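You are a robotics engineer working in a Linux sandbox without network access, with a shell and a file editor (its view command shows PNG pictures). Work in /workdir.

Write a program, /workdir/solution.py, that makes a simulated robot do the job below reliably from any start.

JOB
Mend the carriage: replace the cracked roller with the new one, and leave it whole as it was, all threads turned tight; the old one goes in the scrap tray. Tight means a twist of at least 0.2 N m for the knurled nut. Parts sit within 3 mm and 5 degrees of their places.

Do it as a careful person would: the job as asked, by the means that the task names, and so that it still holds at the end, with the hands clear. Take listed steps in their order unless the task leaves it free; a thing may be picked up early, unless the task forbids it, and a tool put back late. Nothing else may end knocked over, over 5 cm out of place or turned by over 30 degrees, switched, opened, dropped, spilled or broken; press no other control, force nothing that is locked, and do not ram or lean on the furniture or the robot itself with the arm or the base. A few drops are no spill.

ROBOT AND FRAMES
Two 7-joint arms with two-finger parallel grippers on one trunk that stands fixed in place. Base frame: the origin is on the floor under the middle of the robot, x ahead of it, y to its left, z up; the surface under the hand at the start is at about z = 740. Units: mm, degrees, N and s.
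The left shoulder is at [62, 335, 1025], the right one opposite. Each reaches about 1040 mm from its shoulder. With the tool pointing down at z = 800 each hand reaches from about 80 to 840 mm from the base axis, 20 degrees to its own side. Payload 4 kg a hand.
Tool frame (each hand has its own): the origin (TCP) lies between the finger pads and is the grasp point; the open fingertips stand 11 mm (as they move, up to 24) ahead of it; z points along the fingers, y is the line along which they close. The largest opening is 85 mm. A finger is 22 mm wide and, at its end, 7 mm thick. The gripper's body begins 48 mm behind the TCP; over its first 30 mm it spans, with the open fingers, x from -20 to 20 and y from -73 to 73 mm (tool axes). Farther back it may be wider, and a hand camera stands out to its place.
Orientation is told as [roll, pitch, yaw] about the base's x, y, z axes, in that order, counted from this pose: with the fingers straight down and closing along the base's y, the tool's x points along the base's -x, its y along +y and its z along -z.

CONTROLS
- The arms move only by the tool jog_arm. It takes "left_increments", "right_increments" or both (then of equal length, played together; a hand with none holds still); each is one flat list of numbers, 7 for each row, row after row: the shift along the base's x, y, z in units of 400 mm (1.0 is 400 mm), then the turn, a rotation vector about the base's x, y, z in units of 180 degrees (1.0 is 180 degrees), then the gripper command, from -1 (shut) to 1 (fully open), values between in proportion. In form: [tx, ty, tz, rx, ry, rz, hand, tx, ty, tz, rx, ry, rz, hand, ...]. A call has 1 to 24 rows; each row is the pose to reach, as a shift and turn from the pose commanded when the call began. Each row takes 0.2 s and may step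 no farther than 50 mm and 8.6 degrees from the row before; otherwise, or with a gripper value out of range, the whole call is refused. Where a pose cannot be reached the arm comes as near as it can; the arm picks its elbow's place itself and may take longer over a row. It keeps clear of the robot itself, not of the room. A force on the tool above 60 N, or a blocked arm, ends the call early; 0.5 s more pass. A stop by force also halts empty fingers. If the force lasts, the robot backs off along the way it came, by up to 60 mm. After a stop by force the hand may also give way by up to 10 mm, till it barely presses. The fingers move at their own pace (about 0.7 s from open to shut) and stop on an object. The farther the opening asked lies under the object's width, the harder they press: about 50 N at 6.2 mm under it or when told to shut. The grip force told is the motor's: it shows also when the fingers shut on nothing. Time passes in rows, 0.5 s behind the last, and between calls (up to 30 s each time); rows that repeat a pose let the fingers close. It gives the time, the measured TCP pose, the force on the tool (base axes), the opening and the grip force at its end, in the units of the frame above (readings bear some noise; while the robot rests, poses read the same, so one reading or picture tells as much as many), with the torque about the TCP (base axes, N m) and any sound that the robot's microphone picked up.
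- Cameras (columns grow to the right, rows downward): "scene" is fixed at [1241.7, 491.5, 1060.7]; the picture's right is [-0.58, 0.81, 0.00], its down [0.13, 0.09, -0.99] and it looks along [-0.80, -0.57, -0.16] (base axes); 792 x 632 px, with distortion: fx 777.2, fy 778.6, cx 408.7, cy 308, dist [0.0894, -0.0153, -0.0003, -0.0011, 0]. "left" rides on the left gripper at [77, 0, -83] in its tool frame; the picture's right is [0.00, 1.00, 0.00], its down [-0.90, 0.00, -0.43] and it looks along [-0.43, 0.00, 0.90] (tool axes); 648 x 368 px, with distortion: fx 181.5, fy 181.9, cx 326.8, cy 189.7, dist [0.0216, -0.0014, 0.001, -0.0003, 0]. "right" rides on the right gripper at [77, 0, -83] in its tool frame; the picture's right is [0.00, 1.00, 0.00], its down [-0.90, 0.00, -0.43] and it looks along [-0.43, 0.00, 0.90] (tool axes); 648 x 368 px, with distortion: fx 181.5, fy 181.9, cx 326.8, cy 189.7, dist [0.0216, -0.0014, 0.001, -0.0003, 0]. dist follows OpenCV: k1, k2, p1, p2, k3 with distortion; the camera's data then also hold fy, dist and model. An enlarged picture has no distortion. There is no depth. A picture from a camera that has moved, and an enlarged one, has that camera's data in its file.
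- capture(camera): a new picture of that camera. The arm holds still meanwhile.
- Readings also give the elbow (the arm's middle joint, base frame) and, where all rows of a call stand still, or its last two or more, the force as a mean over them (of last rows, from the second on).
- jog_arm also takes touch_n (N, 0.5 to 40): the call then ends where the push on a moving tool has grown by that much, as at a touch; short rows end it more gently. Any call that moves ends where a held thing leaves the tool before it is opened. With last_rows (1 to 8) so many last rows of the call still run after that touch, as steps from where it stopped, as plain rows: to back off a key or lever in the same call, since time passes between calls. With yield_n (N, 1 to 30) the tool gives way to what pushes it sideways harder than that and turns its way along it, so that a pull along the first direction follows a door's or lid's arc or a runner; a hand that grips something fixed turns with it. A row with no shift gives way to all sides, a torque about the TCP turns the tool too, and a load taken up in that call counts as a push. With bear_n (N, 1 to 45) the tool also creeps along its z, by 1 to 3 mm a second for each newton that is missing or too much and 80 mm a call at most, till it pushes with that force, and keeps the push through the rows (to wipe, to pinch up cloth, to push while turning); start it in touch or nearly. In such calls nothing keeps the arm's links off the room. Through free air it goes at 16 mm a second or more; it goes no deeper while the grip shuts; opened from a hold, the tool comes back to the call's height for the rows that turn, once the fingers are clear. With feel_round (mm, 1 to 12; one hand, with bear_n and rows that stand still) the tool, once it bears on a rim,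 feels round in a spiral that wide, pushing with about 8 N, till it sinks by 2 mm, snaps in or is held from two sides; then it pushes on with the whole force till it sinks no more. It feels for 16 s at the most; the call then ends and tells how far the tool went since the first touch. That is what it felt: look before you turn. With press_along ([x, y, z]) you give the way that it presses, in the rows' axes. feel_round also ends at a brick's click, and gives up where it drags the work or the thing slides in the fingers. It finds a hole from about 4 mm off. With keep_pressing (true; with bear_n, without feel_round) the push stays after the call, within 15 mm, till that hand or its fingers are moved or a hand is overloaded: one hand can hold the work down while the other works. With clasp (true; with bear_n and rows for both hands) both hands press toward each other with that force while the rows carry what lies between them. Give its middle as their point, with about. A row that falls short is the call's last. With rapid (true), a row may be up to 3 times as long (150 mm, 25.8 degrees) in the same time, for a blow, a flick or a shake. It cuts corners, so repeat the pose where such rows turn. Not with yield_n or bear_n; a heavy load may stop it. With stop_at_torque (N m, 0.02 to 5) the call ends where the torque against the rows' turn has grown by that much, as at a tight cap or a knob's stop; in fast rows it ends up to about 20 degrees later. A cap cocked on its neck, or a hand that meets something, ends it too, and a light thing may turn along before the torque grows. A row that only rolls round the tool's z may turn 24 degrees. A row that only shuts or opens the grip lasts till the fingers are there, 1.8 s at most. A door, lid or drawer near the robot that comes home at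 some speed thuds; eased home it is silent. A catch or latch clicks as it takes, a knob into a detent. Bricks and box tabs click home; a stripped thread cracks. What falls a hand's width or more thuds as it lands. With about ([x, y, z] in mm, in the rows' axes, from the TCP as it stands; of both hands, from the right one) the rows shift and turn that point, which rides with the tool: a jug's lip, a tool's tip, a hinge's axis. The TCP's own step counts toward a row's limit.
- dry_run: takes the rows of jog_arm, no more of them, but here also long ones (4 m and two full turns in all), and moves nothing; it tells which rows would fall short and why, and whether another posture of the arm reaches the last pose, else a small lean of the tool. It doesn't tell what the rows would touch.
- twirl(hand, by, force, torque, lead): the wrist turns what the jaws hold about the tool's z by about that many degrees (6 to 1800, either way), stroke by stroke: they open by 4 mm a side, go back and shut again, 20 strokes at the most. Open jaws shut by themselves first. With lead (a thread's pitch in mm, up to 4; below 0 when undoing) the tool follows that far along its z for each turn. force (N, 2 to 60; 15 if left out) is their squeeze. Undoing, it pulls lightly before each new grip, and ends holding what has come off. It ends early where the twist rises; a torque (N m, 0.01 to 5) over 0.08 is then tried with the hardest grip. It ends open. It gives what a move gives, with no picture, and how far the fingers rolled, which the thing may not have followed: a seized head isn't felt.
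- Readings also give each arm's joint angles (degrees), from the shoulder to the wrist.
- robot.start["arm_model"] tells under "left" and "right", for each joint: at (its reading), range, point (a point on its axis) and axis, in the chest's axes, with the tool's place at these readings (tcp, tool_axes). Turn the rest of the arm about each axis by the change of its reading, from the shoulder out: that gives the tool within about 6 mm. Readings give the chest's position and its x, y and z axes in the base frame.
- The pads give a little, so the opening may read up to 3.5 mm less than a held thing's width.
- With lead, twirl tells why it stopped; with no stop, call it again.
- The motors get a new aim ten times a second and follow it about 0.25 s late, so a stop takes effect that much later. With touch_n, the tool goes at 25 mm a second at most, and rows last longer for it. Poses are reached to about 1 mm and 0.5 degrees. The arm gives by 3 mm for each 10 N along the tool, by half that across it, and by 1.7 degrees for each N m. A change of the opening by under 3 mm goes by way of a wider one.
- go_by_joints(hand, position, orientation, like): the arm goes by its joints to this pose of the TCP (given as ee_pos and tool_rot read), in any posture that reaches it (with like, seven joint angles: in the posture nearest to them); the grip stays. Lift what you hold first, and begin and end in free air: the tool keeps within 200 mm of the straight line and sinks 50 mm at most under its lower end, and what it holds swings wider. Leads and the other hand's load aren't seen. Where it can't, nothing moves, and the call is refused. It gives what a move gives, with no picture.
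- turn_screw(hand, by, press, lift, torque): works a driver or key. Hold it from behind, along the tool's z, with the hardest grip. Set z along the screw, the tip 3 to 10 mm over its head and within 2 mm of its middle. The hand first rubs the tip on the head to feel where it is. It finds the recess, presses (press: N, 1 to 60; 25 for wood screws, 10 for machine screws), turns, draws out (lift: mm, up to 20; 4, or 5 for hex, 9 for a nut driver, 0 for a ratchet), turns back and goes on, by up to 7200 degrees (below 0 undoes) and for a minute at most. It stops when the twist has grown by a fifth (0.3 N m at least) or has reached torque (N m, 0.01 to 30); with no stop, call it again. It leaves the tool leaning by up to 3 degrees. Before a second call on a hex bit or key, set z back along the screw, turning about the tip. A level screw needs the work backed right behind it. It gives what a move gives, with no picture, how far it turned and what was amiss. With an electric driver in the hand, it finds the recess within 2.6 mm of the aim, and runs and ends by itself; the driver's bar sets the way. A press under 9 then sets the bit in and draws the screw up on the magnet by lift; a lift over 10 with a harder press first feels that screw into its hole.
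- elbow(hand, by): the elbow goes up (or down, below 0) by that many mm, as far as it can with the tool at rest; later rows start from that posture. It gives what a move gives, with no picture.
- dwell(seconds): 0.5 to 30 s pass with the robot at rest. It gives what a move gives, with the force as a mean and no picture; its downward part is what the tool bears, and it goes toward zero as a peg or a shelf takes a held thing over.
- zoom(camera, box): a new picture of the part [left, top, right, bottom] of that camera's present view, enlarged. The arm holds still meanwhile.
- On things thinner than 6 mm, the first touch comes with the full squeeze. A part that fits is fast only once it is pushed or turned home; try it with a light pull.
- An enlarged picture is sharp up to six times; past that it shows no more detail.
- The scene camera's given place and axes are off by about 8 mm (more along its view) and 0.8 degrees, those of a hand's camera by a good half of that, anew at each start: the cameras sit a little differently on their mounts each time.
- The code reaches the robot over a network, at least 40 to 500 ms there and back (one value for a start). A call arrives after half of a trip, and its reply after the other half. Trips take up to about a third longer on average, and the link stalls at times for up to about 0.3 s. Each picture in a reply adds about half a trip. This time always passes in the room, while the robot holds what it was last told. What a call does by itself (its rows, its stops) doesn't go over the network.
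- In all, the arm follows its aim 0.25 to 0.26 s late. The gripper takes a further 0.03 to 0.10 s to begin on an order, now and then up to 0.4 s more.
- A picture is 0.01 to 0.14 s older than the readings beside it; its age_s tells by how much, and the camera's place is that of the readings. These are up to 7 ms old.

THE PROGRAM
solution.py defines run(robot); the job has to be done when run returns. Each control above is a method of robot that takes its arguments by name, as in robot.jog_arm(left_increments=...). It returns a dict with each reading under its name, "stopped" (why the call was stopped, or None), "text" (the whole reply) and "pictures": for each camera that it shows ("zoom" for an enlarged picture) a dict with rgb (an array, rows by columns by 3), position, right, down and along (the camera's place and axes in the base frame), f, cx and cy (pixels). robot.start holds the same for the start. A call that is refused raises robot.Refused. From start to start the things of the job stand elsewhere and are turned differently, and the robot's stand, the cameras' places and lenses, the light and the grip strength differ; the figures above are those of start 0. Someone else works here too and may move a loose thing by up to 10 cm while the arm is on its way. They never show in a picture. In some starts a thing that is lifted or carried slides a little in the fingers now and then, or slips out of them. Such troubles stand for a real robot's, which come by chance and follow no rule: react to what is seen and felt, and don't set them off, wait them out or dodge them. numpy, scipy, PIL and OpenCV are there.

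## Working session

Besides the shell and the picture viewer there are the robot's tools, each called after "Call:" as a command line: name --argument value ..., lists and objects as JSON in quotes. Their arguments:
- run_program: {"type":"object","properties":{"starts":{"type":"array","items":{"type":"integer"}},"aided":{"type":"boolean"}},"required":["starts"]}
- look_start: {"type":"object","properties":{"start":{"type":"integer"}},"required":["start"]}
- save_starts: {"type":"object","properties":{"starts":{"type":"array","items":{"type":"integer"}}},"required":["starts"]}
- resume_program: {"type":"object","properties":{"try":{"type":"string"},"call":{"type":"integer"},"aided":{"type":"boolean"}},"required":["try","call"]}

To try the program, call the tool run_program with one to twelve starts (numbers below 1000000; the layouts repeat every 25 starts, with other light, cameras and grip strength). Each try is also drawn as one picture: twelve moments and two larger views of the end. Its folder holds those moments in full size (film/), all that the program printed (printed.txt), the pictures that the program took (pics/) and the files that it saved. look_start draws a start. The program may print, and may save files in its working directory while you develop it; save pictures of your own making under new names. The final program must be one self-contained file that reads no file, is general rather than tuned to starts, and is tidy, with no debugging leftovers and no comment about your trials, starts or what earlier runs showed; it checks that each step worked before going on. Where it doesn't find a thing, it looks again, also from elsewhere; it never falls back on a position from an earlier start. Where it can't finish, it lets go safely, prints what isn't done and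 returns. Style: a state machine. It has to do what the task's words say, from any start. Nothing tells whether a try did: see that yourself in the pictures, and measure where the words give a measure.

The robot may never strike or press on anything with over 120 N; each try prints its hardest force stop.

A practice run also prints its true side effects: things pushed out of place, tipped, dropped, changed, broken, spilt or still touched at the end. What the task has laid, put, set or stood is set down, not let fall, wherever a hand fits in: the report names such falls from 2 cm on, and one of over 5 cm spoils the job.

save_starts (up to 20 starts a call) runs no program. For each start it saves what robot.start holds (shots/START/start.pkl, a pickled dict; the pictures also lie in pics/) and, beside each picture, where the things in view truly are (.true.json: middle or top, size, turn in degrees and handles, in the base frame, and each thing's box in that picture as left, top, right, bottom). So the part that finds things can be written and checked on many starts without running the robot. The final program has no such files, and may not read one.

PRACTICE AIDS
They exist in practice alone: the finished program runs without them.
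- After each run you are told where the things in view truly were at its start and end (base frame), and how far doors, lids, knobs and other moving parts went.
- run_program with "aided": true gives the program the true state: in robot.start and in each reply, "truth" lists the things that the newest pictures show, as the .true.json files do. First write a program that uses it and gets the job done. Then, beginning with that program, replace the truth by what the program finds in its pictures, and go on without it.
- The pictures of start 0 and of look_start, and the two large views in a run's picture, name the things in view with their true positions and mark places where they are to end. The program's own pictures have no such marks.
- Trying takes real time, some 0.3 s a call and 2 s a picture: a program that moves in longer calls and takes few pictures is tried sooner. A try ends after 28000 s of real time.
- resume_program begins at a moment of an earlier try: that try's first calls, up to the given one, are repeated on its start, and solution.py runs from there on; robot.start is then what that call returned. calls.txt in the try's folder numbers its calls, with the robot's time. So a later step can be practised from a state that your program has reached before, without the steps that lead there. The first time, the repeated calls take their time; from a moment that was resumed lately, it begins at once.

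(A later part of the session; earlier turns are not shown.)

```bash
cd /workdir && sed -n 1,420p src/50_job.py
```

```text
# --------------------------------------------------------------------- job

CARRY_HEIGHT = 70.0            # TCP over the table: a load clears the loose things
TRAVEL_HEIGHT = 162.0          # the empty hand clears the carriage
SURVEY_HEIGHT = 310.0          # the hand clears everything on the table
PORCH = 90.0                   # loads go up and down this far beside the studs
HOVER = 45.0
PLAY = 12.0                    # the open fingers' room round a part
SQUEEZE = 7.0                  # asking this much under a part's width gives the hardest grip
RIGHTING_TILT = 58.0           # from this tilt the hand can give a part a quarter turn
STROKE_YAWS = (-300.0, 0.0)
SURVEY_STATIONS = ((430, -30, -90), (640, -210, -90), (580, -20, -90),
                   (620, -120, -10), (480, 110, -60), (380, -200, -170), (600, -200, -270))
WORKING_POSTURE = [15, 28, -40, 75, 18, 83, 36]    # leaves the wrist room for whole strokes
MOST_SETBACKS = 12             # with any one part


class Place(Enum):
    SEAT = "in the carriage"
    POST = "loose on its stud or pin"
    TABLE = "on the table"
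    TRAY = "in the scrap tray"
    HAND = "in the hand"
    ASTRAY = "tipped over or lying on something"
    UNKNOWN = "not found"


class State(Enum):
    SURVEY = auto()
    CALIBRATE = auto()
    INVENTORY = auto()
    CHOOSE = auto()
    SEARCH = auto()
    GRASP = auto()
    DRAG = auto()
    UNSCREW = auto()
    LIFT = auto()
    PARK = auto()
    SCRAP = auto()
    OFFER = auto()
    PUSH_HOME = auto()
    SCREW = auto()
    CHECK_SEAT = auto()
    INSPECT = auto()
    RECOVER = auto()
    GIVE_UP = auto()
    END = auto()


@dataclass(eq=False)
class Part:
    kind: Kind
    seat: np.ndarray = None     # its pose when built in
    pose: np.ndarray = None     # where it was last known to be
    place: Place = Place.UNKNOWN

    @property
    def body(self):
        return transform(self.pose, self.kind.body)


def grip_on(kind, pose, yaw, tilt=0.0, offset=0.0):
    """The tool's pose for a grip; tilted fingers take the part with their lower corner."""
    axes = tool_axes(yaw, tilt)
    across = np.clip(offset - 8 * tilt / 25, -8, 8)
    rise = kind.tip_z + (11 * np.sign(tilt) + across) * np.sin(np.radians(tilt)) / 2
    tip = axes @ (across, 0, tip_ahead(kind.width))
    return make_pose(kind.footing(pose) + UP * rise - tip, axes)


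class Repair:
    """The state machine. Each state is the method of its name and returns the next."""

    def __init__(self, robot):
        self.hand, self.idle_hand = Hand(robot, "right"), Hand(robot, "left")
        self.troubles = (Setback, robot.Refused)
        self.carriage = None
        self.table = TableMap(TABLE_Z)
        self.views = []         # the latest survey
        self.tray, self.old_roller = Part(TRAY), None
        self.parts = []
        self.plan = []          # (part, the place it has to get to), in order
        self.held = None        # the held part's pose in the tool's frame
        self.width = 0.0        # of the part between the fingers
        self.setbacks = Counter()

    def run(self):
        state = State.SURVEY
        while state is not State.END:
            try:
                state = getattr(self, state.name.lower())()
            except self.troubles as trouble:
                print(f"{state.name.lower()}: {trouble}")
                state = State.RECOVER if self.may_try_again() else State.GIVE_UP

    @property
    def part(self):
        return self.plan[0][0] if self.plan else None

    @property
    def goal(self):
        return self.plan[0][1] if self.plan else None

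    def may_try_again(self):
        self.setbacks[self.part] += 1
        return self.setbacks[self.part] <= MOST_SETBACKS

    def seat(self, kind, x=0.0, y=0.0):
        return self.carriage @ make_pose((x, y, kind.seat_z))

    def post_top(self, part):
        return self.table.z + (STUD_TOP if part.kind.seat_z >= COVER.seat_z else PIN_TOP)

    def others(self, part=None):
        """The parts, but for this one, that lie in a known place."""
        return [other for other in self.parts
                if other is not part and other.place not in (Place.HAND, Place.UNKNOWN)]

    def blocks(self, without=None):
        """Everything whose place is known, as convex blocks."""
        return [transform(self.carriage, block) for block in FRAME_BLOCKS] + [
            transform(part.pose, block) for part in self.others(without)
            for block in part.kind.blocks or [part.kind.body]]

    # Finding things

    def survey(self):
        idle = self.idle_hand
        aside = make_pose(idle.shoulder + [340, 85, 95], idle.aim[:3, :3])
        try:
            idle.move(at_height(idle.aim, aside[2, 3]), aside)
        except Setback:
            idle.go_by_joints(aside[:3, 3], 0)
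        self.look_round()
        self.carriage = find_carriage(self.views)
        if self.carriage is None:
            raise Setback("the carriage is not in view")
        return State.CALIBRATE

    def calibrate(self):
        """View the caps from all round, for the studs' places and the camera's own."""
        caps = np.array([transform(self.seat(CAP, x), CAP.middle) for x in (-STUD_X, STUD_X)])
        whole = np.vstack([caps, transform(self.carriage, oblong(130, 88, 17, COLLAR.seat_z))])
        views = []
        for yaw, tilt, height in ((-100, 0, 250), (-10, 0, 170), (-100, 0, 170),
                                  (-170, 20, 170), (-280, 0, 170), (-190, 0, 170)):
            station = make_pose(self.carriage[:3, 3] + UP * height, tool_axes(yaw, tilt))
            self.hand.move(self.hand.leaned_into_reach(station), rest=3)
            views.append(self.hand.look(whole, margin=5))
        sightings = [(view, cap, pixel) for view in views for cap in (0, 1)
                     if (pixel := cap_pixel(view, caps[cap])) is not None]
        if len(sightings) < 9:
            raise Setback("the caps do not show from all round")
        self.hand.correction, caps = solve_calibration(sightings, caps)
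        for view in views + self.views:
            view.pose = view.stated @ self.hand.correction
        self.carriage = make_pose(caps.mean(0) - UP * CAP.seat_z - CAP.middle,
                                  turn(UP, bearing(caps[1] - caps[0])))
        self.table = TableMap(self.carriage[2, 3])
        brown = [colour_share(views, OLD_ROLLER, self.seat(OLD_ROLLER, *corner))
                 for corner in CORNERS]
        if max(brown) <= 1.5 * sorted(brown)[-2]:
            raise Setback("no roller stands out as the cracked one")
        self.make_plan(CORNERS[np.argmax(brown)])
        return State.INVENTORY

    def make_plan(self, corner):
        def built_in(kind, *at):
            return Part(kind, self.seat(kind, *at), self.seat(kind, *at), Place.SEAT)

        above = [built_in(kind, x) for kind in (CAP, NUT) for x in (-STUD_X, STUD_X)]
        above += [built_in(CLAMP), built_in(COVER), built_in(COLLAR, *corner)]
        sound = [built_in(kind, *at) for kind in (ROLLER, COLLAR) for at in CORNERS if at != corner]
        new_roller = Part(ROLLER, self.seat(ROLLER, *corner))
        self.old_roller = built_in(OLD_ROLLER, *corner)
        self.parts = [self.tray, *above, *sound, self.old_roller, new_roller]
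        self.plan = [(part, Place.TABLE) for part in above] + [(self.old_roller, Place.TRAY)]
        self.plan += [(part, Place.SEAT) for part in (new_roller, *above[::-1])]

    def inventory(self):
        """From the survey: where the table is bare, and where the missing things are."""
        table = self.table
        table.survey(self.views, transform(self.carriage, along_loop(oblong(290, 180, 70, 0), 6)[0]))
        for part in self.parts:
            if part.place in (Place.TABLE, Place.TRAY) and table.shows_through(part.body):
                part.place = Place.UNKNOWN
        lost = [part for part in self.parts if part.place is Place.UNKNOWN and not self.find(part)]
        table.tidy_up(self.blocks(), all_known=not lost)
        if lost:
            raise Setback(f"the {lost[0].kind.name} is not in view")
        return State.CHOOSE

    def search(self):
        """Look for a missing part: on its stud or pin if it was near that, else all over."""
        part = self.part
        if part.place is Place.UNKNOWN and part.pose is not None and apart(part.pose, part.seat) < 50:
            if self.examine(part, shifted(part.seat, UP * 4)):
                return State.CHOOSE
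        self.look_round()
        return State.INVENTORY

    def look_round(self):
        """Take whole views from high up; after a setback, from more places."""
        hand, z = self.hand, self.table.z + SURVEY_HEIGHT
        self.withdraw()
        self.views = []
        for x, y, yaw in SURVEY_STATIONS[:None if self.setbacks else 3]:
            station = hand.leaned_into_reach(make_pose((x, y, z), tool_axes(yaw)))
            hand.move(station, rest=1, opening=WIDEST)
            self.views.append(hand.look())

    def views_round(self, points):
        """Close views of these points from several sides, as far as the arm gets there."""
        hand, views = self.hand, []

        def take(station):
            self.travel(station, WIDEST)
            views.append(hand.look(points, margin=0))

        for yaw in sorted((-30, -120, -210, -300), reverse=tool_yaw(hand.aim) > -165):
            for height, back in ((175, 60), (200, 0), (SURVEY_HEIGHT, 60)):
                station = make_pose(points.mean(0) + tool_axes(yaw)[:, 0] * back, tool_axes(yaw))
                station = hand.leaned_into_reach(at_height(station, self.table.z + height))
                if (hand.would_see(points, station)
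                        and self.clearance(station, hand_points(WIDEST)) > 8
                        and hand.can_reach(station)):
                    take(station)
                    break
        far = [view.tool for view in self.views if view.shows(points).mean() > 0.8]
        far.sort(key=lambda station: apart(station, make_pose(points.mean(0))))
        for station in far[:max(3 - len(views), 0)]:
            take(station)
        return views

    def without_lookalikes(self, views, part):
        """The views with all else of the part's colour blanked out."""
        bodies = [other.body for other in self.others(part) if other.kind.colour is part.kind.colour]
        return [view.without(bodies) for view in views]

    def find(self, part):
        """Examine the places where the part may be, going by the survey. True once it is found."""
        places = self.table.taken_places(self.blocks(), margin=part.kind.radius / 3)
        distance = 0 if part.pose is None else np.linalg.norm(places - part.pose[:3, 3], axis=1)
        guesses = likely_poses(self.without_lookalikes(self.views, part), part.kind,
                               places, weights=1 / (1 + distance / 300))
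        if part.pose is not None and part.pose[2, 3] < self.table.z + 10:
            guesses.insert(1, part.pose)
        if not part.kind.is_long:
            guesses[1:1] = map(make_pose, self.table.new_patches(self.blocks()))
        return any(self.examine(part, guess) for guess in guesses)

    def examine(self, part, guess):
        """Look from several sides whether the part is near the guess, and how it lies."""
        kind = part.kind
        self.table.raise_heights(self.blocks(without=part))
        views = self.views_round(transform(guess, kind.middle + (kind.lattice - kind.middle)
                                           * (1 + 16 / kind.radius)))
        if not views:
            return False
        if apart(guess, part.seat if kind is not TRAY else self.carriage) > 3:
            views = self.without_lookalikes(views, part)
        pose, match, _ = fit_any_way_up(views, kind, guess)
        if match < 0.62 or colour_share(views, kind, pose) < 0.5:
            return False
        if kind.is_long and part.pose is not None and pose[:3, 0] @ part.pose[:3, 0] < 0:
            pose = kind.spun(pose, 180)
        flat = settled_on(self.table.z, views, kind, pose)
        if flat is not None:
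            part.pose, part.place = flat, Place.TABLE if lean(flat) < 45 else Place.ASTRAY
        elif kind is TRAY or kind.footing(pose)[2] < self.table.z - 5:
            return False
        elif self.is_on_post(part, pose):
            part.pose, part.place = at_height(part.seat, max(pose[2, 3], part.seat[2, 3])), Place.POST
        else:
            part.pose, part.place = pose, Place.ASTRAY
        if part is self.old_roller and apart(pose, self.tray.pose) < 48:
            part.place = Place.TRAY
        return True

    def is_on_post(self, part, pose):
        skew = wrapped(bearing(pose[:3, 0]) - bearing(part.seat[:3, 0]), 180) * part.kind.is_long
        return (apart(pose, part.seat) < 3 and lean(pose) < 10 and abs(skew) < 5
                and pose[2, 3] < self.post_top(part) - 3)

    def confirm(self, part):
        """Make sure by a close look that a loose part lies where it is thought to."""
        kind = part.kind
        view = self.hand.look(part.body)
        if self.held is not None:
            view = view.without([transform(view.tool @ self.held, self.part.kind.body)], margin=4)
        pose, match, _ = fit_pose([view], kind, part.pose, (9, 9, 0, 0, 0, kind.spin))
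        if match < 0.6 or colour_share([view], kind, pose) < 0.5:
            part.place = Place.UNKNOWN
            self.table.shun(part.pose, 100 + kind.radius)
            raise Setback(f"the {kind.name} is not where it was")
        part.pose = pose

    # Planning moves

    def choose(self):
        while self.plan and self.part.place is self.goal:
            self.plan.pop(0)
        if not self.plan:
            return State.INSPECT
        if self.held is None:
            missing = any(part.place is Place.UNKNOWN for part in self.parts)
            strays = [part for part in self.parts if part.place is Place.ASTRAY]
            if not strays:
                return State.SEARCH if missing else State.GRASP
            topmost = max(strays, key=lambda part: part.body[:, 2].mean())
            self.table.shun(topmost.pose, missing * (topmost.kind.radius + 30))
            self.plan.insert(0, (topmost, Place.TABLE))
            return State.GRASP if self.may_try_again() else State.GIVE_UP
        if self.goal is Place.SEAT:
            return State.OFFER
        if self.goal is Place.TRAY and self.tray.place is Place.TABLE:
            return State.SCRAP
        return State.PARK

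    def clearance(self, pose, points):
        """The level room round the arm and these points of the tool, with the tool at this pose."""
        return self.table.clearance(np.vstack([transform(pose, points), self.hand.arm_points(pose)]))

    def best_pose(self, poses, opening):
        """Of these tool poses, one that is clear of things, in easy reach and upright."""
        hand, rated = self.hand, []
        for pose in poses:
            slack = min(hand.slack(pose), hand.slack(shifted(pose, UP * HOVER)),
                        transform(pose, hand.wrist)[1] - hand.shoulder[1])
            if slack < 0 or not STROKE_YAWS[0] <= tool_yaw(pose) <= STROKE_YAWS[1] + 5:
                continue
            if (room := self.clearance(pose, hand_points(opening))) > 0:
                swing = abs(tool_yaw(pose) - tool_yaw(hand.aim))
                cost = slant(pose) + 0.01 * swing - 0.4 * min(slack, 25) + 60 / min(room, 15)
                rated.append((cost, pose))
        rated.sort(key=lambda entry: entry[0])
        return next((pose for _, pose in rated[:12]
                     if hand.can_reach(shifted(pose, UP * HOVER), pose)), None)

    def righting_grip(self, kind, pose):
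        """A grip from which a tipped part can be turned a quarter toward upright, or None."""
        spacing = 20 if lean(pose) > 135 else 180 if kind.reversible else 360
        yaws = bearing(pose[:3, 2]) + np.arange(0, 360, spacing)
        return self.best_pose([grip_on(kind, pose, yaw, RIGHTING_TILT) for yaw in yaws],
                              kind.width + PLAY)

    def best_grip(self, part):
        """The tool's pose for taking the part, or None, and its width between the fingers."""
        kind, pose = part.kind, part.pose
        if lean(pose) > 70 and (grip := self.righting_grip(kind, pose)) is not None:
            return grip, kind.width
        if kind.is_long:
            ways = [(bearing(pose[:3, 0]) + np.array([0, 180]), kind.width)]
        elif 12 < lean(pose) < 168:
            across = bearing(pose[:3, 2]) + np.array([0, 180])
            ways = [(across, kind.width)] + [(across + 90, kind.height)] * int(70 < lean(pose) < 110)
        else:
            ways = [(range(0, 360, 10), kind.width)]
        on_post = part.place in (Place.SEAT, Place.POST)
        tilts = (0,) if kind is NUT and on_post else (0, 4, -4, 10, -10, 18, -18, 26, 34, 42, 50, 58)
        for offset, (yaws, width) in product((0,) if on_post else (0, 6, -6), ways):
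            grips = [grip_on(kind, pose, yaw, tilt, offset) for yaw in yaws for tilt in tilts]
            if (grip := self.best_pose(grips, width + PLAY)) is not None:
                return grip, width
        return None, 0

    def best_delivery(self, target, spins=range(0, 360, 10)):
        """The tool's pose that brings the held part to the target, or None.

        A round part may be spun about the vertical; a long one only end for end, if need be.
        """
        kind = self.part.kind
        for choice in ([0], [180]) if kind.is_long else [spins]:
            poses = [kind.spun(target, spin) @ np.linalg.inv(self.held) for spin in choice]
            if (tool := self.best_pose(poses, self.width + PLAY)) is not None:
                return tool
        return None

    def way_over(self, start, goal, points, low):
        """The corners of a way at this height that climbs over whatever these points would meet."""
        levels = self.table.z + np.arange(low, SURVEY_HEIGHT + 10, 10)

        def raised(pose, z):
            return self.hand.leaned_into_reach(at_height(pose, z))

        def is_clear(pose):
            return self.clearance(shifted(pose, -UP * 12), points) > 5

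        way = [start, *poses_between(start, goal, 8)]
        needs = np.array([next((z for z in levels if is_clear(raised(pose, z))), levels[-1])
                          for pose in way])
        high = np.flatnonzero(needs > levels[0])
        if not len(high):
            return [raised(start, levels[0]), raised(goal, levels[0])]
        first, last = max(high[0] - 2, 0), min(high[-1] + 2, len(way) - 1)
        return ([raised(start, levels[0]), raised(way[first], levels[0])] * int(first > 0)
                + [raised(way[first], needs.max()), raised(way[last], needs.max())]
                + [raised(way[last], levels[0]), raised(goal, levels[0])] * int(last < len(way) - 1))

    def travel(self, goal, opening):
        """Take the empty hand to the goal."""
        hand = self.hand
        points = hand_points(round(max(hand.opening, opening)))
        low = np.clip(max(hand.aim[2, 3], goal[2, 3]) - self.table.z, TRAVEL_HEIGHT, SURVEY_HEIGHT)
        hand.move(*self.way_over(hand.aim, goal, points, low), goal, rest=2, opening=opening)

    def porch(self, pose):
        """A pose over the held part's post, moved level to beside the carriage; else the same."""
        seat, load = self.part.seat, pose @ self.held
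        if apart(load, seat) > 5 or load[2, 3] < self.post_top(self.part) + 3:
            return pose
        x, y, _ = transform(np.linalg.inv(self.carriage), seat[:3, 3])
        way = (0, PORCH, 0) if abs(y) < 1 else 70 * unit(np.array([x - STUD_X * np.sign(x), y, 0]))
        return self.hand.leaned_into_reach(shifted(pose, self.carriage[:3, :3] @ way + UP * 8))

    def carry(self, goal):
        """Take the held part to the goal: low, slowly and round other things."""
        kind = self.part.kind
        points = np.vstack([hand_points(round(self.width)), transform(self.held, kind.lattice)])
        stops = [self.porch(self.hand.aim), self.porch(goal)]
```

```bash
cd /workdir && sed -n 420,790p src/50_job.py; cat dev/t1.py dev/x_inject.py dev/logger.py
```

```text
        stops = [self.porch(self.hand.aim), self.porch(goal)]
        spot = self.table.detour(stops[0][:3, 3], stops[1][:3, 3], min(kind.radius, 45))
        if spot is not None:
            legs = [apart(make_pose(spot), stop) for stop in stops]
            stops.insert(1, make_pose(spot, partway(*stops, legs[0] / sum(legs))[:3, :3]))
        corners = [corner for leg in zip(stops, stops[1:])
                   for corner in self.way_over(*leg, points, CARRY_HEIGHT)]
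        self.hand.move(stops[0], *corners, stops[-1], goal, step=20, rest=2)

    def rise(self, **guard):
        """Draw the hand straight up from whatever it is at. True if the guard stopped it."""
        z = self.hand.aim[2, 3]
        top = max(z, min(z + HOVER, self.table.z + TRAVEL_HEIGHT))
        return self.hand.move(at_height(self.hand.aim, top), step=12, rest=2, **guard)

    def withdraw(self):
        """Go up clear of everything, and untwist the arm if it needs that."""
        hand, z = self.hand, self.table.z + SURVEY_HEIGHT
        twisted = hand.is_twisted
        hand.move(hand.leaned_into_reach(at_height(hand.aim, z + 70 * twisted)))
        if twisted:
            x, y, yaw = SURVEY_STATIONS[0]
            hand.go_by_joints((x, y, z + 70), yaw, like=WORKING_POSTURE)

    # Taking parts

    def grasp(self):
        hand, part, kind = self.hand, self.part, self.part.kind
        self.table.raise_heights(self.blocks(without=part))
        grip, self.width = self.best_grip(part)
        if grip is None:
            return State.DRAG
        self.travel(shifted(grip, UP * HOVER), self.width + PLAY)
        if part.place is Place.TABLE or lean(part.pose) > 70:
            before = part.pose
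            self.confirm(part)
            if kind.is_long:
                grip = part.pose @ np.linalg.inv(before) @ grip
            else:
                grip = shifted(grip, kind.footing(part.pose) - kind.footing(before))
        loose = part.place in (Place.TABLE, Place.ASTRAY)
        met = (hand.settle(shifted(grip, UP * (np.ptp(part.body[:, 2]) + 4)), within=0.8)
               or hand.move(grip, step=4, touch_n=6))
        if met and hand.pose[2, 3] > grip[2, 3] + 3:
            if loose:
                part.place = Place.UNKNOWN
            raise Setback(f"the fingers met something on their way to the {kind.name}")
        if kind is NUT and not loose:
            return State.SCREW if self.goal is Place.SEAT else State.UNSCREW
        self.take_hold()
        return State.PUSH_HOME if self.goal is Place.SEAT and not loose else State.LIFT

    def drag(self):
        """Draw a part that the fingers cannot get round into the open, with a fingertip on it."""
        part, kind = self.part, self.part.kind
        footing = kind.footing(part.pose)
        top = np.r_[footing[:2], part.body[:, 2].max()]
        press = None
        if part.place in (Place.TABLE, Place.ASTRAY):
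            part.place = Place.UNKNOWN
            press = self.best_pose([make_pose(top - axes @ (offset, 0, tip_ahead(0)), axes)
                                    for axes in map(tool_axes, range(0, 360, 10))
                                    for offset in (0, 10, -10)], 0)
        if press is None:
            raise Setback(f"the hand cannot get at the {kind.name}")

        def openness(way):
            steps = np.outer((0.2, 0.4, 0.7, 1), way)
            if any(self.clearance(shifted(press, step), hand_points(0)) == 0 for step in steps):
                return 0
            room = np.mean([self.table.clearance(footing + [step + UP * 3]) for step in steps])
            return room + self.table.clearance(part.body + way + UP * 3)

        way = max(circle(45, 0)[::4], key=openness)
        self.travel(shifted(press, UP * HOVER), 0)
        if not self.hand.settle(shifted(press, UP * 6)):
            self.hand.stroke(way)
        self.rise()
        self.examine(part, shifted(part.pose, way))
        return State.CHOOSE if self.may_try_again() else State.GIVE_UP

    def feels_part(self):
        """Whether the fingers press on the part; in doubt, they get a moment to settle."""
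        if not self.hand.holds(self.width):
            self.hand.move(self.hand.aim, rest=2)
        return self.hand.holds(self.width)

    def close_on_part(self):
        self.hand.set_fingers(self.width - SQUEEZE)
        if not self.feels_part():
            self.part.place = Place.UNKNOWN
            raise Setback(f"the fingers did not close on the {self.part.kind.name}")

    def take_hold(self):
        """Grip firmly. The pads centre the part and square it up."""
        part, kind = self.part, self.part.kind
        self.close_on_part()
        held = np.linalg.inv(self.hand.pose) @ part.pose
        up = held[:3, 2] * ([1, 0, 1] if abs(held[1, 2]) < 0.7 else [0, 1, 0])
        if kind.reversible and up[2] > 0:
            up = -up
        along = held[:3, 0] * [1, not kind.is_long, 1]
        axes = Rotation.align_vectors([up, along], [UP, (1, 0, 0)], [np.inf, 1])[0].as_matrix()
        self.held = make_pose(transform(held, kind.middle) * [1, 0, 1] - axes @ kind.middle, axes)
        part.place = Place.HAND
        self.measure_held(np.cross(self.hand.pose[:3, 1], UP), reach=6)

    def measure_held(self, direction, reach=10):
        """Look how far the held part lies off its supposed place, in this direction."""
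        kind = self.part.kind
        self.check_grip()
        view = self.hand.look(transform(self.hand.pose @ self.held, kind.body), margin=8)
        closing = view.tool[:3, 1]
        frame = np.column_stack([direction, closing, np.cross(direction, closing)])
        span = (reach, 0.8, 0, 0, 0, 0 if kind.is_long else kind.spin)
        pose, match, _ = fit_pose([view], kind, view.tool @ self.held, span, frame)
        if match > 0.5:
            offset = (np.linalg.inv(view.tool) @ pose - self.held)[:3, 3]
            self.held = shifted(self.held, offset * [1, 0, 1])

    def check_grip(self):
        if not self.feels_part():
            raise Setback(f"the {self.part.kind.name} has left the fingers")

    def let_go(self, place):
        self.part.pose, self.part.place, self.held = self.hand.pose @ self.held, place, None
        self.hand.set_fingers(self.width + PLAY)

    def regrip_nut(self, yaw):
        """Open, swing the wrist to this yaw and take the nut again, on the stud's axis."""
        hand = self.hand
        hand.set_fingers(NUT.width + 9)
        hand.roll(yaw - tool_yaw(hand.aim))
        hand.move(grip_on(NUT, self.part.pose, yaw))
        self.close_on_part()

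    def unscrew(self):
        """Undo the nut stroke by stroke, till it follows a light pull."""
        hand, nut = self.hand, self.part
        first, last = STROKE_YAWS
        for _ in range(14):
            self.regrip_nut(first)
            height = nut.pose[2, 3] - nut.seat[2, 3]
            advance = min(THREAD_PITCH * (last - first) / 360, THREAD_LENGTH - height)
            hand.roll(last - first, advance)
            nut.pose, nut.place = shifted(nut.pose, UP * advance), Place.POST
            if height + advance < THREAD_LENGTH - 1:
                continue
            self.take_hold()
            if not hand.move(shifted(hand.aim, UP * 7), step=2, touch_n=7):
                return State.LIFT
            self.held, nut.place = None, Place.POST
        nut.place = Place.UNKNOWN
        raise Setback("the nut does not come off")

    def lift(self):
        hand, part = self.hand, self.part
        start, rise = hand.aim, 15
        if apart(part.pose, self.carriage) < 60:
            rise = max(rise, self.post_top(part) + 10 - part.kind.footing(part.pose)[2])
        if hand.move(shifted(start, UP * rise), step=5, touch_n=25):
            hand.move(start, step=4, touch_n=10)
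            self.let_go(Place.UNKNOWN)
            raise Setback(f"the {part.kind.name} sticks")
        self.check_grip()
        return State.CHOOSE

    # Setting parts down

    def free_spots(self):
        """Points on the table with room for the held part and the fingers, best first.

        The cover goes right beside the carriage, the smaller parts well clear of tall things.
        """
        table, kind = self.table, self.part.kind
        room = table.free_room()
        if kind.is_long:
            ends = [table.points + self.carriage[:3, 0] * x for x in (-28, 0, 28)]
            room = np.min([sample(room, table.cells(end)) for end in ends], axis=0)
        spare = room - np.ptp(kind.body[:, 1]) / 2 - 20
        stretch = table.distances(self.hand.shoulder)
        usable = (spare > 0) & (stretch > 330) & (stretch < self.hand.links.sum() - 55)
        way = table.distances(transform(self.carriage, (-STUD_X, PORCH, 0)))
        merit = np.minimum(spare, 20) - 0.2 * np.abs(way - (kind is not COVER) * (100 + kind.radius))
        merit += 0.3 * np.minimum(table.room(35), 70 if kind.is_long else 120)
        while usable.any():
            spot = table.points[usable][merit[usable].argmax()]
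            usable &= table.distances(spot) > 40
            yield spot

    def resting_axes(self):
        """How the held part can be set down: upright, else on its side, else upside down."""
        options = [tool_axes(0, tilt) @ self.held[:3, :3] for tilt in sorted(range(-37, 62), key=abs)]
        axes = min(options, key=lambda a: round(lean(a) / 90) + round(abs(wrapped(lean(a), 90))))
        return levelled(axes) if lean(axes) > 45 else self.carriage[:3, :3]

    def park(self):
        """Set the held part on the table; if not upright, then so that it can be righted."""
        kind, axes = self.part.kind, self.resting_axes()
        for spot in self.free_spots():
            target = kind.resting(axes, spot)
            spins = range(0, 360, 10)
            if lean(target) > 45:
                spins = [spin for spin in spins[::3]
                         if self.righting_grip(kind, kind.spun(target, spin)) is not None]
            if (tool := self.best_delivery(target, spins)) is not None:
                self.set_down(tool, Place.TABLE)
                return State.CHOOSE
        raise Setback(f"there is no room to put the {kind.name} down")

    def scrap(self):
        """Look at the tray from over it, then set the old roller down in its middle."""
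        def over_tray():
            tool = self.best_delivery(shifted(self.tray.pose, UP * TRAY_FLOOR))
            if tool is None:
                self.tray.place = Place.UNKNOWN
                raise Setback("the hand cannot get into the scrap tray")
            return tool

        self.carry(shifted(over_tray(), UP * 80))
        self.confirm(self.tray)
        self.table.raise_heights(self.blocks())
        self.set_down(over_tray(), Place.TRAY)
        return State.CHOOSE

    def set_down(self, tool, place):
        """Lower the held part till it stands, let go and look at it."""
        hand, part = self.hand, self.part
        target = tool @ self.held
        self.carry(shifted(tool, UP * 40))
        touched = hand.move(shifted(tool, -UP * 7), step=3, touch_n=4)
        self.check_grip()
        if not touched or hand.pose[2, 3] > tool[2, 3] + 9:
            self.table.shun(target, 40)
            raise Setback(f"the {part.kind.name} found no footing")
        self.let_go(place)
        part.pose = target
        self.rise()
        if not self.setbacks[part]:
            self.confirm(part)
            return
        part.place = Place.UNKNOWN
        if not self.examine(part, target):
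            raise Setback(f"the {part.kind.name} is not where it was set down")

    # Building parts in

    def offer(self):
        """Bring the held part exactly over its stud or pin; held askew, it is taken anew."""
        hand, part = self.hand, self.part
        tool = self.best_delivery(part.seat)
        if tool is None or slant(tool) > (2 if part.kind is NUT else 12):
            return State.PARK if self.may_try_again() else State.GIVE_UP
        on_top = at_height(tool @ self.held, self.post_top(part))
        self.carry(shifted(on_top, UP * 16) @ np.linalg.inv(self.held))
        self.measure_held(UP)
        hand.heard = ""
        hand.settle(shifted(on_top, UP * 4) @ np.linalg.inv(self.held))
        return State.PUSH_HOME

    def push_home(self):
        """Slide the held part down its post; where it catches, ease it sideways."""
        hand, part, kind = self.hand, self.part, self.part.kind
        home = part.seat[2, 3] + (THREAD_LENGTH if kind is NUT else 0)
        for _ in range(5):
            gap = (hand.aim @ self.held)[2, 3] - home
            hand.move(shifted(hand.aim, -UP * (gap + 8)), step=3, rest=2,
                      touch_n=18 if kind is CAP else 7)
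            self.check_grip()
            foot = (hand.pose @ self.held)[2, 3]
            if foot < home + 3.5:
                self.let_go(Place.POST)
                part.pose = at_height(part.seat, home)
                return State.SCREW if kind is NUT else State.CHECK_SEAT
            hand.feel(on_rim=foot > self.post_top(part) - 3)
        raise Setback(f"the {kind.name} does not go on")

    def screw(self):
        """Run the nut down stroke by stroke, then tighten it."""
        hand, nut = self.hand, self.part
        last, first = STROKE_YAWS
        for _ in range(12):
            self.regrip_nut(first)
            advance = min(THREAD_PITCH * (first - last) / 360, nut.pose[2, 3] - nut.seat[2, 3])
            if not hand.roll(last - first, -advance - 0.5, stop_at_torque=0.15):
                nut.pose = shifted(nut.pose, -UP * advance)
                continue
            for torque in NUT_TORQUES:
                self.regrip_nut(np.clip(tool_yaw(hand.aim), -200, -40))
                if hand.tighten(torque):
                    hand.set_fingers(NUT.width + PLAY)
                    return State.CHECK_SEAT
        self.plan.insert(0, (nut, Place.TABLE))
        raise Setback("the nut does not get tight")

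    def check_seat(self):
        """Look whether the part is on its stud or pin, and right down."""
        part, kind = self.part, self.part.kind
        self.rise()
        travel = self.post_top(part) - part.seat[2, 3]
        ends = [transform(shifted(part.seat, UP * rise), kind.body) for rise in (0, travel)]
        views = [self.hand.look(np.vstack(ends), margin=5)]
        pose, match, _ = fit_pose(views, kind, shifted(part.seat, UP * (travel / 2 - 2)),
                                  (0.3, 0.3, travel / 2, 0, 0, kind.spin))
        if match < 0.45 or colour_share(views, kind, pose) < 0.5 or pose[2, 3] > part.seat[2, 3] + 3:
            part.place = Place.UNKNOWN
            if not self.examine(part, pose) or part.place is not Place.POST:
                raise Setback(f"the {kind.name} does not show in its place")
            if part.pose[2, 3] > part.seat[2, 3] + 3:
                self.plan.insert(0, (part, Place.TABLE))
                raise Setback(f"the {kind.name} sits too high")
        if kind is CAP and "snap" not in self.hand.heard:
            self.plan.insert(0, (part, Place.TABLE))
            raise Setback("the cap has not snapped on")
        part.pose, part.place = part.seat, Place.SEAT
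        return State.CHOOSE

    # Ending, and getting over setbacks

    def inspect(self):
        """Make sure that the old roller still lies in the tray, and leave the hands clear."""
        old = self.old_roller
        if not self.examine(old, old.pose) or old.place is not Place.TRAY:
            old.place = self.tray.place = Place.UNKNOWN
            self.plan.append((old, Place.TRAY))
            raise Setback("the cracked roller does not show in the tray")
        self.withdraw()
        print("The carriage is mended; the cracked roller is in the scrap tray.")
        return State.END

    def recover(self):
        """Free the hand from where it is; a part that will not go in is taken anew."""
        if not self.parts:
            return State.SURVEY
        hand = self.hand
        hand.move(hand.aim, rest=2)
        if self.held is None:
            hand.set_fingers(max(hand.opening + 4, self.width + PLAY))
        elif not hand.holds(self.width) or self.rise(touch_n=25):
            self.let_go(Place.UNKNOWN)
        if self.held is not None:
            return State.CHOOSE if self.setbacks[self.part] % 2 else State.PARK
        self.rise()
        if hand.is_twisted:
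            self.withdraw()
        return State.CHOOSE

    def give_up(self):
        """Put down what is held, draw back and tell what is left to do."""
        with suppress(*self.troubles):
            self.recover()
            if self.held is not None:
                self.park()
        with suppress(*self.troubles):
            if self.held is not None:
                self.hand.move(at_height(self.hand.aim, self.table.z), step=5, touch_n=4)
                self.let_go(Place.ASTRAY)
            self.withdraw()
        if not self.parts:
            print("Not done: the carriage was not made out, and nothing was touched.")
        elif not self.plan:
            print("Not done: the last look at the scrap tray.")
        for part, goal in dict(self.plan).items():
            print(f"Not done: the {part.kind.name} is {part.place.value}, to be put {goal.value}.")
        return State.END


def run(robot):
    Repair(robot).run()
exec(open('/workdir/dev/lib.py').read())
ims=[]
for n in range(12):
    R,S,G=surveys(f'013_start{n}');s=[s for s in S if s['by']=='measure_held'][0]
    V=[view_of(R,dict(x,corr=s['corr'])) for x in G[0]];j=job_at(R,s,V);j.held=None
    j.table.survey(V,transform(j.carriage, along_loop(oblong(290, 180, 70, 0), 6)[0]));j.parts[1].place=Place.SEAT;j.table.tidy_up(j.blocks(),True)
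    ways=[];h=j.hand;t0=time.time()
    def move(*g,**k): ways.append(np.array([h.aim,*g]));h.aim=g[-1]
    h.move=move
    def set_down(tool,place): j.carry(shifted(tool,UP*40));j.part.pose=tool@j.held;j.part.place=place
    j.set_down=set_down;info=[]
    for p in j.parts[1:8]+j.parts[-2:]:
        j.plan=[(p,Place.TABLE)];j.table.raise_heights(j.blocks(without=p));g,j.width=j.best_grip(p);j.held=np.linalg.inv(g)@p.pose;info.append(round(slant(g)))
        h.aim=shifted(g,UP*(j.post_top(p)+10-p.pose[2,3] if p.place is Place.SEAT else 15));p.place=Place.HAND
        if p is j.old_roller: set_down(j.best_delivery(shifted(j.tray.pose,UP*4)),Place.TRAY)
        elif p.kind is ROLLER and slant(g)<12: j.carry(at_height(j.best_delivery(p.seat)@j.held,j.post_top(p)+16)@np.linalg.inv(j.held));p.place=Place.TABLE
        else: j.park()
    print(n,info,'zmax',[int(w[:,2,3].max()-740) for w in ways],'len',[int(np.linalg.norm(np.diff(w[:,:3,3],axis=0),axis=1).sum()) for w in ways],'%.0fs'%(time.time()-t0))
    j.table.raise_heights(j.blocks());im=cv2.resize(np.dstack([(255-np.sqrt(j.table.heights)*15).clip(0,255).astype('u1')]*3),None,fx=2,fy=2)
    for w in ways:
        for a,b in zip(w,w[1:]): cv2.line(im,*[tuple((j.table.cells(q[:3,3])*2).astype(int)) for q in (a,b)],(255,0,0) if b[2,3]>850 else (255,150,0) if b[2,3]>815 else (0,160,0),2)
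    ims.append(im[::-1][230:830,60:860])
mont(ims,4,440)


# ---- experiment: let go of parts at random moments of a carry, to practise the recovery
_print = print
def print(*a): _log('PRINT', *a)
class _Inject(Repair):
    chance = 0.5
    def __init__(self, robot):
        Repair.__init__(self, robot); self.seen = set(); self.dropped = None
        self.rng = np.random.default_rng(int(abs(robot.start['right_ee_pos'][0]) * 10) + 1)
    def travel(self, goal, opening=None):
        hand = self.hand
        key = (self.part, self.goal)
        if self.held is None or key in self.seen or self.dropped is self.part: return Repair.travel(self, goal, opening)
        self.seen.add(key)
        if self.rng.random() > self.chance: return Repair.travel(self, goal, opening)
        def move(*goals, step, **k):
            del hand.move
            rows = [r for a, b in zip((hand.aim, *goals), goals) if not np.allclose(a, b) for r in poses_between(a, b, step)]
            k = self.rng.integers(len(rows)); rows = (rows + rows[-1:] * 3)[:k + 3]
            while len(rows) > 22: hand.jog(hand.steps_to(rows[:14])); rows = rows[14:]
            inc = np.array(hand.increments(hand.steps_to(rows))['right_increments']).reshape(-1, 7)
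            inc[-3:, 6] = (self.width + 10) / 42.5 - 1
            hand.reply = hand.robot.jog_arm(right_increments=inc.ravel().tolist()); hand.aim = hand.pose if hand.reply['stopped'] else rows[-1]
            hand.asked_opening = self.width + 10
            self.dropped = self.part; self.t0 = hand.reply['clock']; self.setbacks[self.part] = 0; self.depth = len(self.plan); self.told = False
            _log('DROP', self.part.kind.name, self.goal.name, 'from', (rows[-3] @ self.held)[:3, 3] - self.carriage[:3, 3])
            raise Setback('injected')
        hand.move = move
        Repair.travel(self, goal, opening)
    def mine(self, part):
        known = [transform(p.pose, p.kind.middle) for p in self.others(part) if p is not self.tray]
        ts = [t for _, _, r in _REC[-14:][::-1] for t in r.get('truth', []) if t['name'] == _NAME.get(part.kind.name, part.kind.name)]
        return next((t for t in ts if min(np.linalg.norm(t['centre'] - q) for q in known) > 8), None)
    def look_round(self):
        Repair.look_round(self)
        if self.dropped and not self.told:
            self.told = True; t = self.mine(self.dropped)
            _log('LAND', self.dropped.kind.name, *((t['centre'] - self.carriage[:3, 3], 'tilt', t['tilt']) if t else ('unseen',)))
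    def choose(self):
        state = Repair.choose(self)
        if self.dropped and len(self.plan) < self.depth:
            _log('SAVED', self.dropped.kind.name, 'setbacks', self.setbacks[self.dropped], 'took %.0f' % (self.hand.reply['clock'] - self.t0)); self.setbacks[self.dropped] = 0; self.dropped = None
        return state
    def may_try_again(self):
        ok = Repair.may_try_again(self); part = self.part
        self.blind = getattr(self, 'blind', 0) + 1 if _REC and any(p.place is Place.UNKNOWN for p in self.parts) and self.dropped else 0
        if self.dropped and self.held is None and (self.setbacks[part] > 8 or self.blind > 3):
            part = next((p for p in self.parts if p.place is Place.UNKNOWN), part)
            _log('LOST', part.kind.name); _print('lost', part.kind.name); self.dropped = None; self.blind = 0
            if part.kind.is_long: return False
            gone = [part] + [p for p, g in self.plan if p.kind is COLLAR and part.kind is ROLLER]
            self.parts.remove(part); self.plan = [e for e in self.plan if e[0] not in gone]
            return bool(self.plan)
        return ok
    def inspect(self):
        return Repair.inspect(self) if self.old_roller in self.parts else State.END
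_CLS[0] = _Inject


# ---- development logger
import sys as _sys, builtins as _b, pickle as _pk, traceback as _tb
_LOG = open('log.txt', 'w'); _REC = []; _JOB = []; _TRUTH = [[]]; _NP = [0]; _ST = []; _TAG = [None]; _CLS = [Repair]
np.set_printoptions(suppress=True, linewidth=200, precision=1)
_NAME = {'cover': 'carriage cover', 'new roller': 'roller'}
def _log(*a): _b.print(*a, file=_LOG, flush=True)
def print(*a):
    _log('PRINT', *a); _b.print(*[str(x)[:110] for x in a])
def _near(kind, p):
    c = [t for t in _TRUTH[0] if t['name'] == _NAME.get(kind.name, kind.name)]
    return min(c, key=lambda t: np.linalg.norm(t.get('centre', t.get('top')) - p)) if c else None
class _Proxy:
    def __init__(s, r): s.r = r; s.start = r.start; s.Refused = r.Refused; s.keep('start', {}, r.start)
    def keep(s, name, k, r):
        q = dict(r); q['pictures'] = {c: {a: b for a, b in p.items() if a != 'rgb'} for c, p in r.get('pictures', {}).items()}
        _REC.append((name, k, q)); _TRUTH[0] = r.get('truth', _TRUTH[0])
    def __getattr__(s, name):
        def call(**k):
            r = getattr(s.r, name)(**k); s.keep(name, k, r); n = len(_REC) - 1
            o = {a: b for a, b in k.items() if 'increments' not in a}
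            if 'right_ee_pos' in r:
                x = [l[:130] for l in r['text'].split('\n') if not l.startswith(('left', 'right_', 'chest', 'clock', 'right joints'))]
                h = ''; j = _JOB[0] if _JOB else None
                if j and j.held is not None and j.plan:
                    T = make_pose(r['right_ee_pos'], Rotation.from_euler('xyz', r['right_tool_rot'], degrees=True).as_matrix() @ tool_axes(0))
                    m = transform(T @ j.held, j.part.kind.middle); t = _near(j.part.kind, m)
                    if t: h = f"HELD {(t['centre'] - m) @ T[:3, :3]} tilt {t['tilt']}"
                _log(f'  #{n}', name[:5], o or '', 't', r['clock'], np.array(r['right_ee_pos']), np.array(r['right_tool_rot']), 'F', np.array(r['right_wrist_force']), 'w', r['right_gripper_width'], r['right_grasp_force'], h, x or '')
            elif name == 'zoom':
                _log(f'  #{n} zoom', _NP[0]); j = _JOB[0]
                _ST.append(dict(i=n, n=_NP[0], held=j.held, kind=j.part.kind.name if j.plan else None, corr=j.hand.correction, mount=j.hand.mount, opening=j.hand.opening,
                                by=_sys._getframe(2).f_code.co_name, stack=[f.name for f in _tb.extract_stack()][-8:], carriage=j.carriage, tag=_TAG[0], part=j.parts.index(j.part) if j.plan else None,
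                                parts=[(p.kind.name, p.seat, p.pose, p.place.name) for p in j.parts])); _NP[0] += 1
            else: _log(f'  #{n}', name, r['text'][:200])
            return r
        return call
_fit = fit_pose
def fit_pose(views, kind, guess, span, *a, **k):
    f = _fit(views, kind, guess, span, *a, **k)
    if len(a) < 2: _say('FIT', views, kind, guess, f)
    return f
_any = fit_any_way_up
def fit_any_way_up(views, kind, guess):
    f = _any(views, kind, guess); _say(f'ANY{len(views)}', views, kind, guess, f); return f
def _say(tag, views, kind, guess, f):
    p, q, _ = f; m = transform(p, kind.middle); t = _near(kind, m)
    _log('   ', tag, kind.name, m, 'yaw %.1f lean %.1f' % (bearing(p[:3, 0]), lean(p)), 'moved', m - transform(guess, kind.middle), 'q %.2f col %.2f' % (q, colour_share(views, kind, p)),
         *(('err', m - t.get('centre', t.get('top')), t['yaw'], t.get('tilt')) if t else ()))
def _wrap(name):
    f = getattr(Repair, name)
    def g(self):
        _log('STATE', name, *((self.part.kind.name, self.part.place.name, self.goal.name) if self.plan else ())); return f(self)
    setattr(Repair, name, g)
for _s in State:
    if _s is not State.END: _wrap(_s.name.lower())
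def run(robot):
    try:
        _JOB.append(_CLS[0](_Proxy(robot))); _JOB[0].run()
    except Exception:
        _log(_tb.format_exc()); _b.print(_tb.format_exc()[-600:])
    finally:
        _pk.dump(_REC, open('rec.pkl', 'wb')); _pk.dump(_ST, open('states.pkl', 'wb'))
```

View /tmp/a.png

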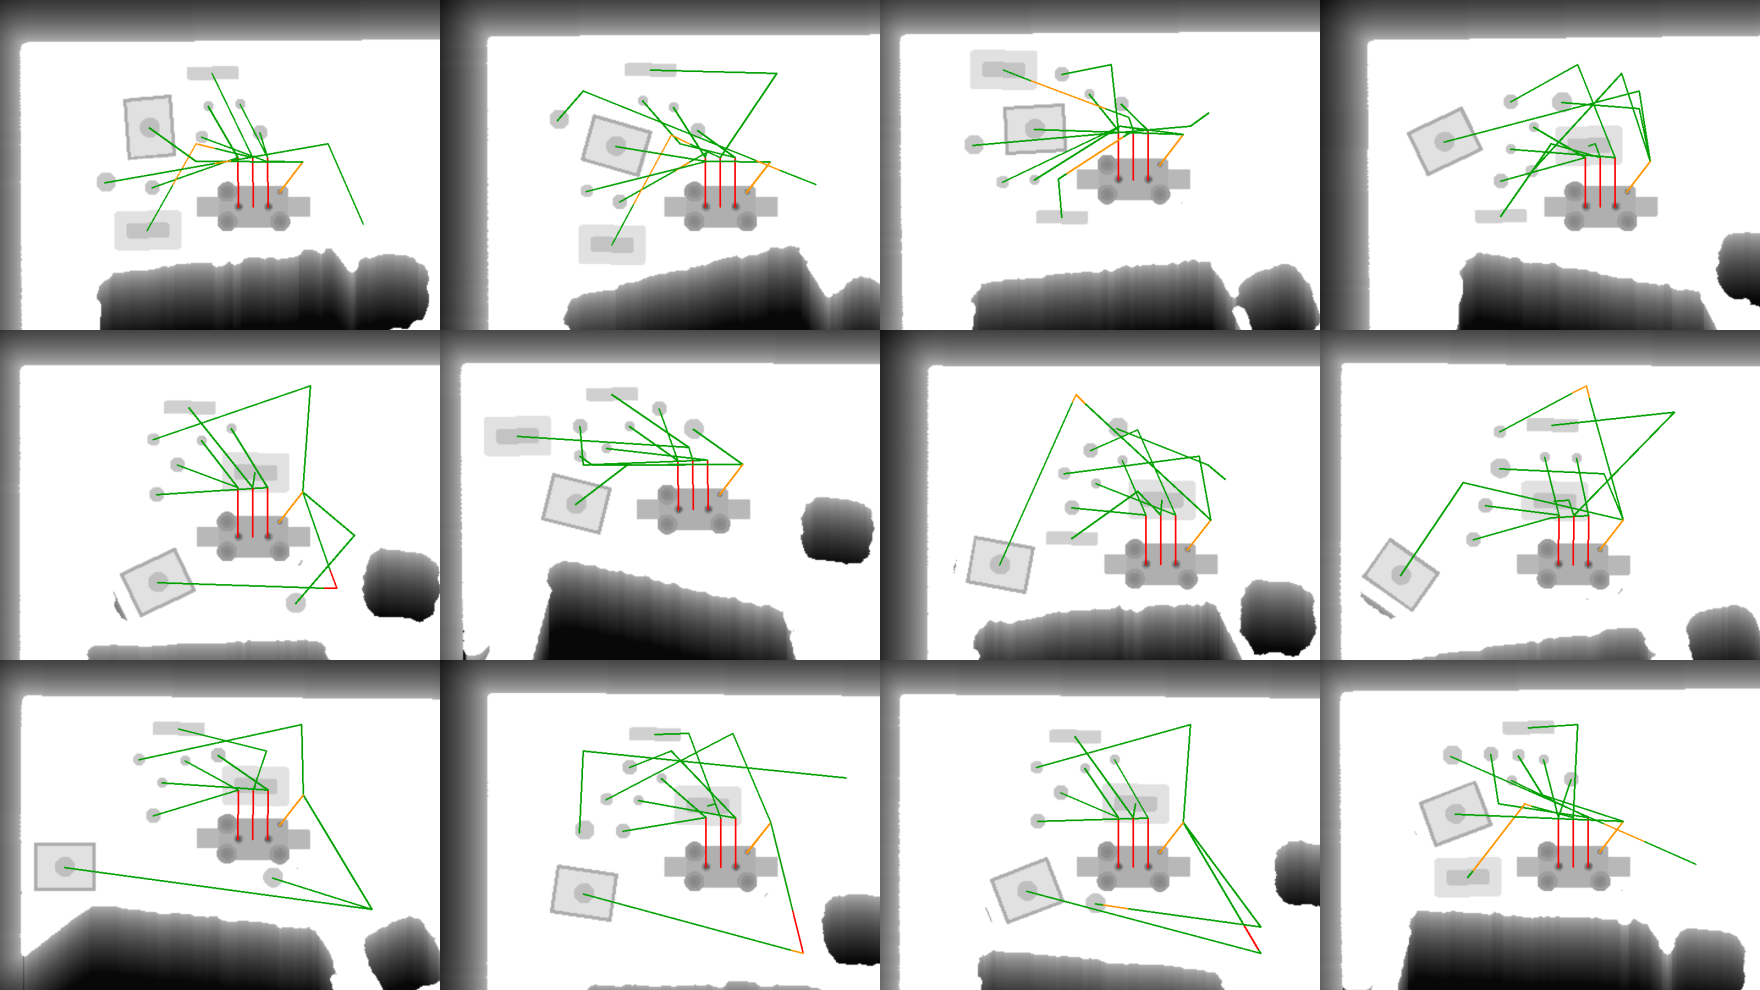

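```bash
cd /workdir && cat dev/lib.py dev/ed.py; ls; ls runs 2>/dev/null | tail -30
```

```text
import glob,pickle,sys,time
for f in sorted(glob.glob('/workdir/src/[0-9]*.py')): exec(compile(open(f).read(),f,'exec'))
KINDS={'knurled nut':NUT,'belt clamp':CLAMP,'carriage cover':COVER,'brass collar':COLLAR,'cracked roller':OLD_ROLLER,'thread cap':CAP,'roller':ROLLER,'scrap tray':TRAY}
def corr(s):
    x=pickle.load(open('/workdir/dev/calib.pkl','rb'))[s];return make_pose(x[:3],turn(x[3:6],1))
def draw(v,kind,pose,txt=''):
    im=(v.rgb*(.6+.4*v.clear[...,None])).astype('u1');im[v.clear==0,2]+=40
    if pose is not None:
        for u in v.project(transform(pose,outline(kind,pose,v)[0])): cv2.circle(im,tuple(np.round(np.clip(u,-999,999)).astype(int)),1,(0,255,0),-1)
    cv2.putText(im,txt,(3,18),0,.65,(255,0,255),2);return im
def mont(ims,cols=4,w=480):
    ims=[cv2.resize(i,(w,int(w*ims[0].shape[0]/ims[0].shape[1])),interpolation=cv2.INTER_AREA) for i in ims]
    while len(ims)%cols: ims.append(ims[0]*0)
    cv2.imwrite('/tmp/a.png',np.vstack([np.hstack(ims[k:k+cols]) for k in range(0,len(ims),cols)])[...,::-1])
np.set_printoptions(suppress=True,linewidth=200,precision=2)
BYNAME={k.name:k for k in KINDS.values()};TN={k.name:n for n,k in KINDS.items()}
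def load(run):
    d='/workdir/runs/'+run;S=pickle.load(open(d+'/states.pkl','rb'))
    for s,f in zip(S,sorted(glob.glob(d+'/pics/*_zoom.png'),key=lambda f:int(f.split('/')[-1].split('_')[0]))): s['file']=f
    return pickle.load(open(d+'/rec.pkl','rb')),S
def view_of(R,s):
    p=dict(R[s['i']][2]['pictures']['zoom']);p['rgb']=cv2.imread(s['file'])[...,::-1]
    v=View(p,s['mount'],s['corr'])
    return v.without([transform(v.tool,b) for b in hand_blocks(s['opening'])],.6)
def truth_of(R,s,kind,p):
    c=[t for t in R[s['i']][2]['truth'] if t['name']==TN[kind.name]]
    return min(c,key=lambda t:np.linalg.norm(t['centre']-p)) if c else None
def surveys(run):
    """groups of look_round views"""
    R,S=load(run);G=[];last=-9
    for s in S:
        if s['by']=='look_round':
            if s['n']!=last+1 or len(G[-1])==7: G.append([])
            G[-1].append(s);last=s['n']
    return R,S,G
def job_at(R,s,views=()):
    j=Repair.__new__(Repair);j.carriage=s['carriage'];j.table=TableMap(j.carriage[2,3]);j.views=list(views)
    j.parts=[Part(BYNAME[n],seat,pose,Place[pl]) for n,seat,pose,pl in s['parts']];j.tray=j.parts[0];j.old_roller=j.parts[-2];j.held=s['held']
    j.plan=[(j.parts[s['part']],Place.TABLE)];j.setbacks=Counter()
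    class Rb:
        start=dict(R[0][2]);Refused=KeyError
        def dry_run(self,**k): return {'text':''}
    rb=Rb();rb.start['pictures']={c:dict(p,rgb=np.zeros((368,648,3),'u1')) for c,p in rb.start['pictures'].items()}
    j.hand=Hand(rb,'right');j.hand.correction=s['corr'];return j
def sub(p,a,b,n=1):
    p='/workdir/'+p;s=open(p).read();assert s.count(a)>=1,('missing',a[:60]);assert n==0 or s.count(a)==n,('count',s.count(a),a[:60]);open(p,'w').write(s.replace(a,b))
def redef(p,name,new):
    """replace a def (method or function) by name"""
    import re
    p='/workdir/'+p;L=open(p).read().split('\n')
    i=[k for k,l in enumerate(L) if re.match(r'\s*def '+name+r'\(',l)];assert len(i)==1,(name,i);i=i[0]
    ind=len(L[i])-len(L[i].lstrip());j=i+1
    while j<len(L) and (not L[j].strip() or len(L[j])-len(L[j].lstrip())>ind): j+=1
    while not L[j-1].strip(): j-=1
    if not new.strip(): j+=1 if ind else 2
    L[i:j]=new.strip('\n').split('\n') if new.strip() else [];open(p,'w').write('\n'.join(L))
__pycache__
dev
pics
runs
shots
solution.py
src
start0
009_start31
009_start5
009_start6
009_start7
009_start8
010_start0
010_start10
010_start7
011_start0
011_start10
011_start7
012_start0
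012_start11
012_start6
012_start7
013_start0
013_start1
013_start10
013_start11
013_start2
013_start3
013_start4
013_start5
013_start6
013_start7
013_start8
013_start9
014_start8
015_start7
016_start7
```

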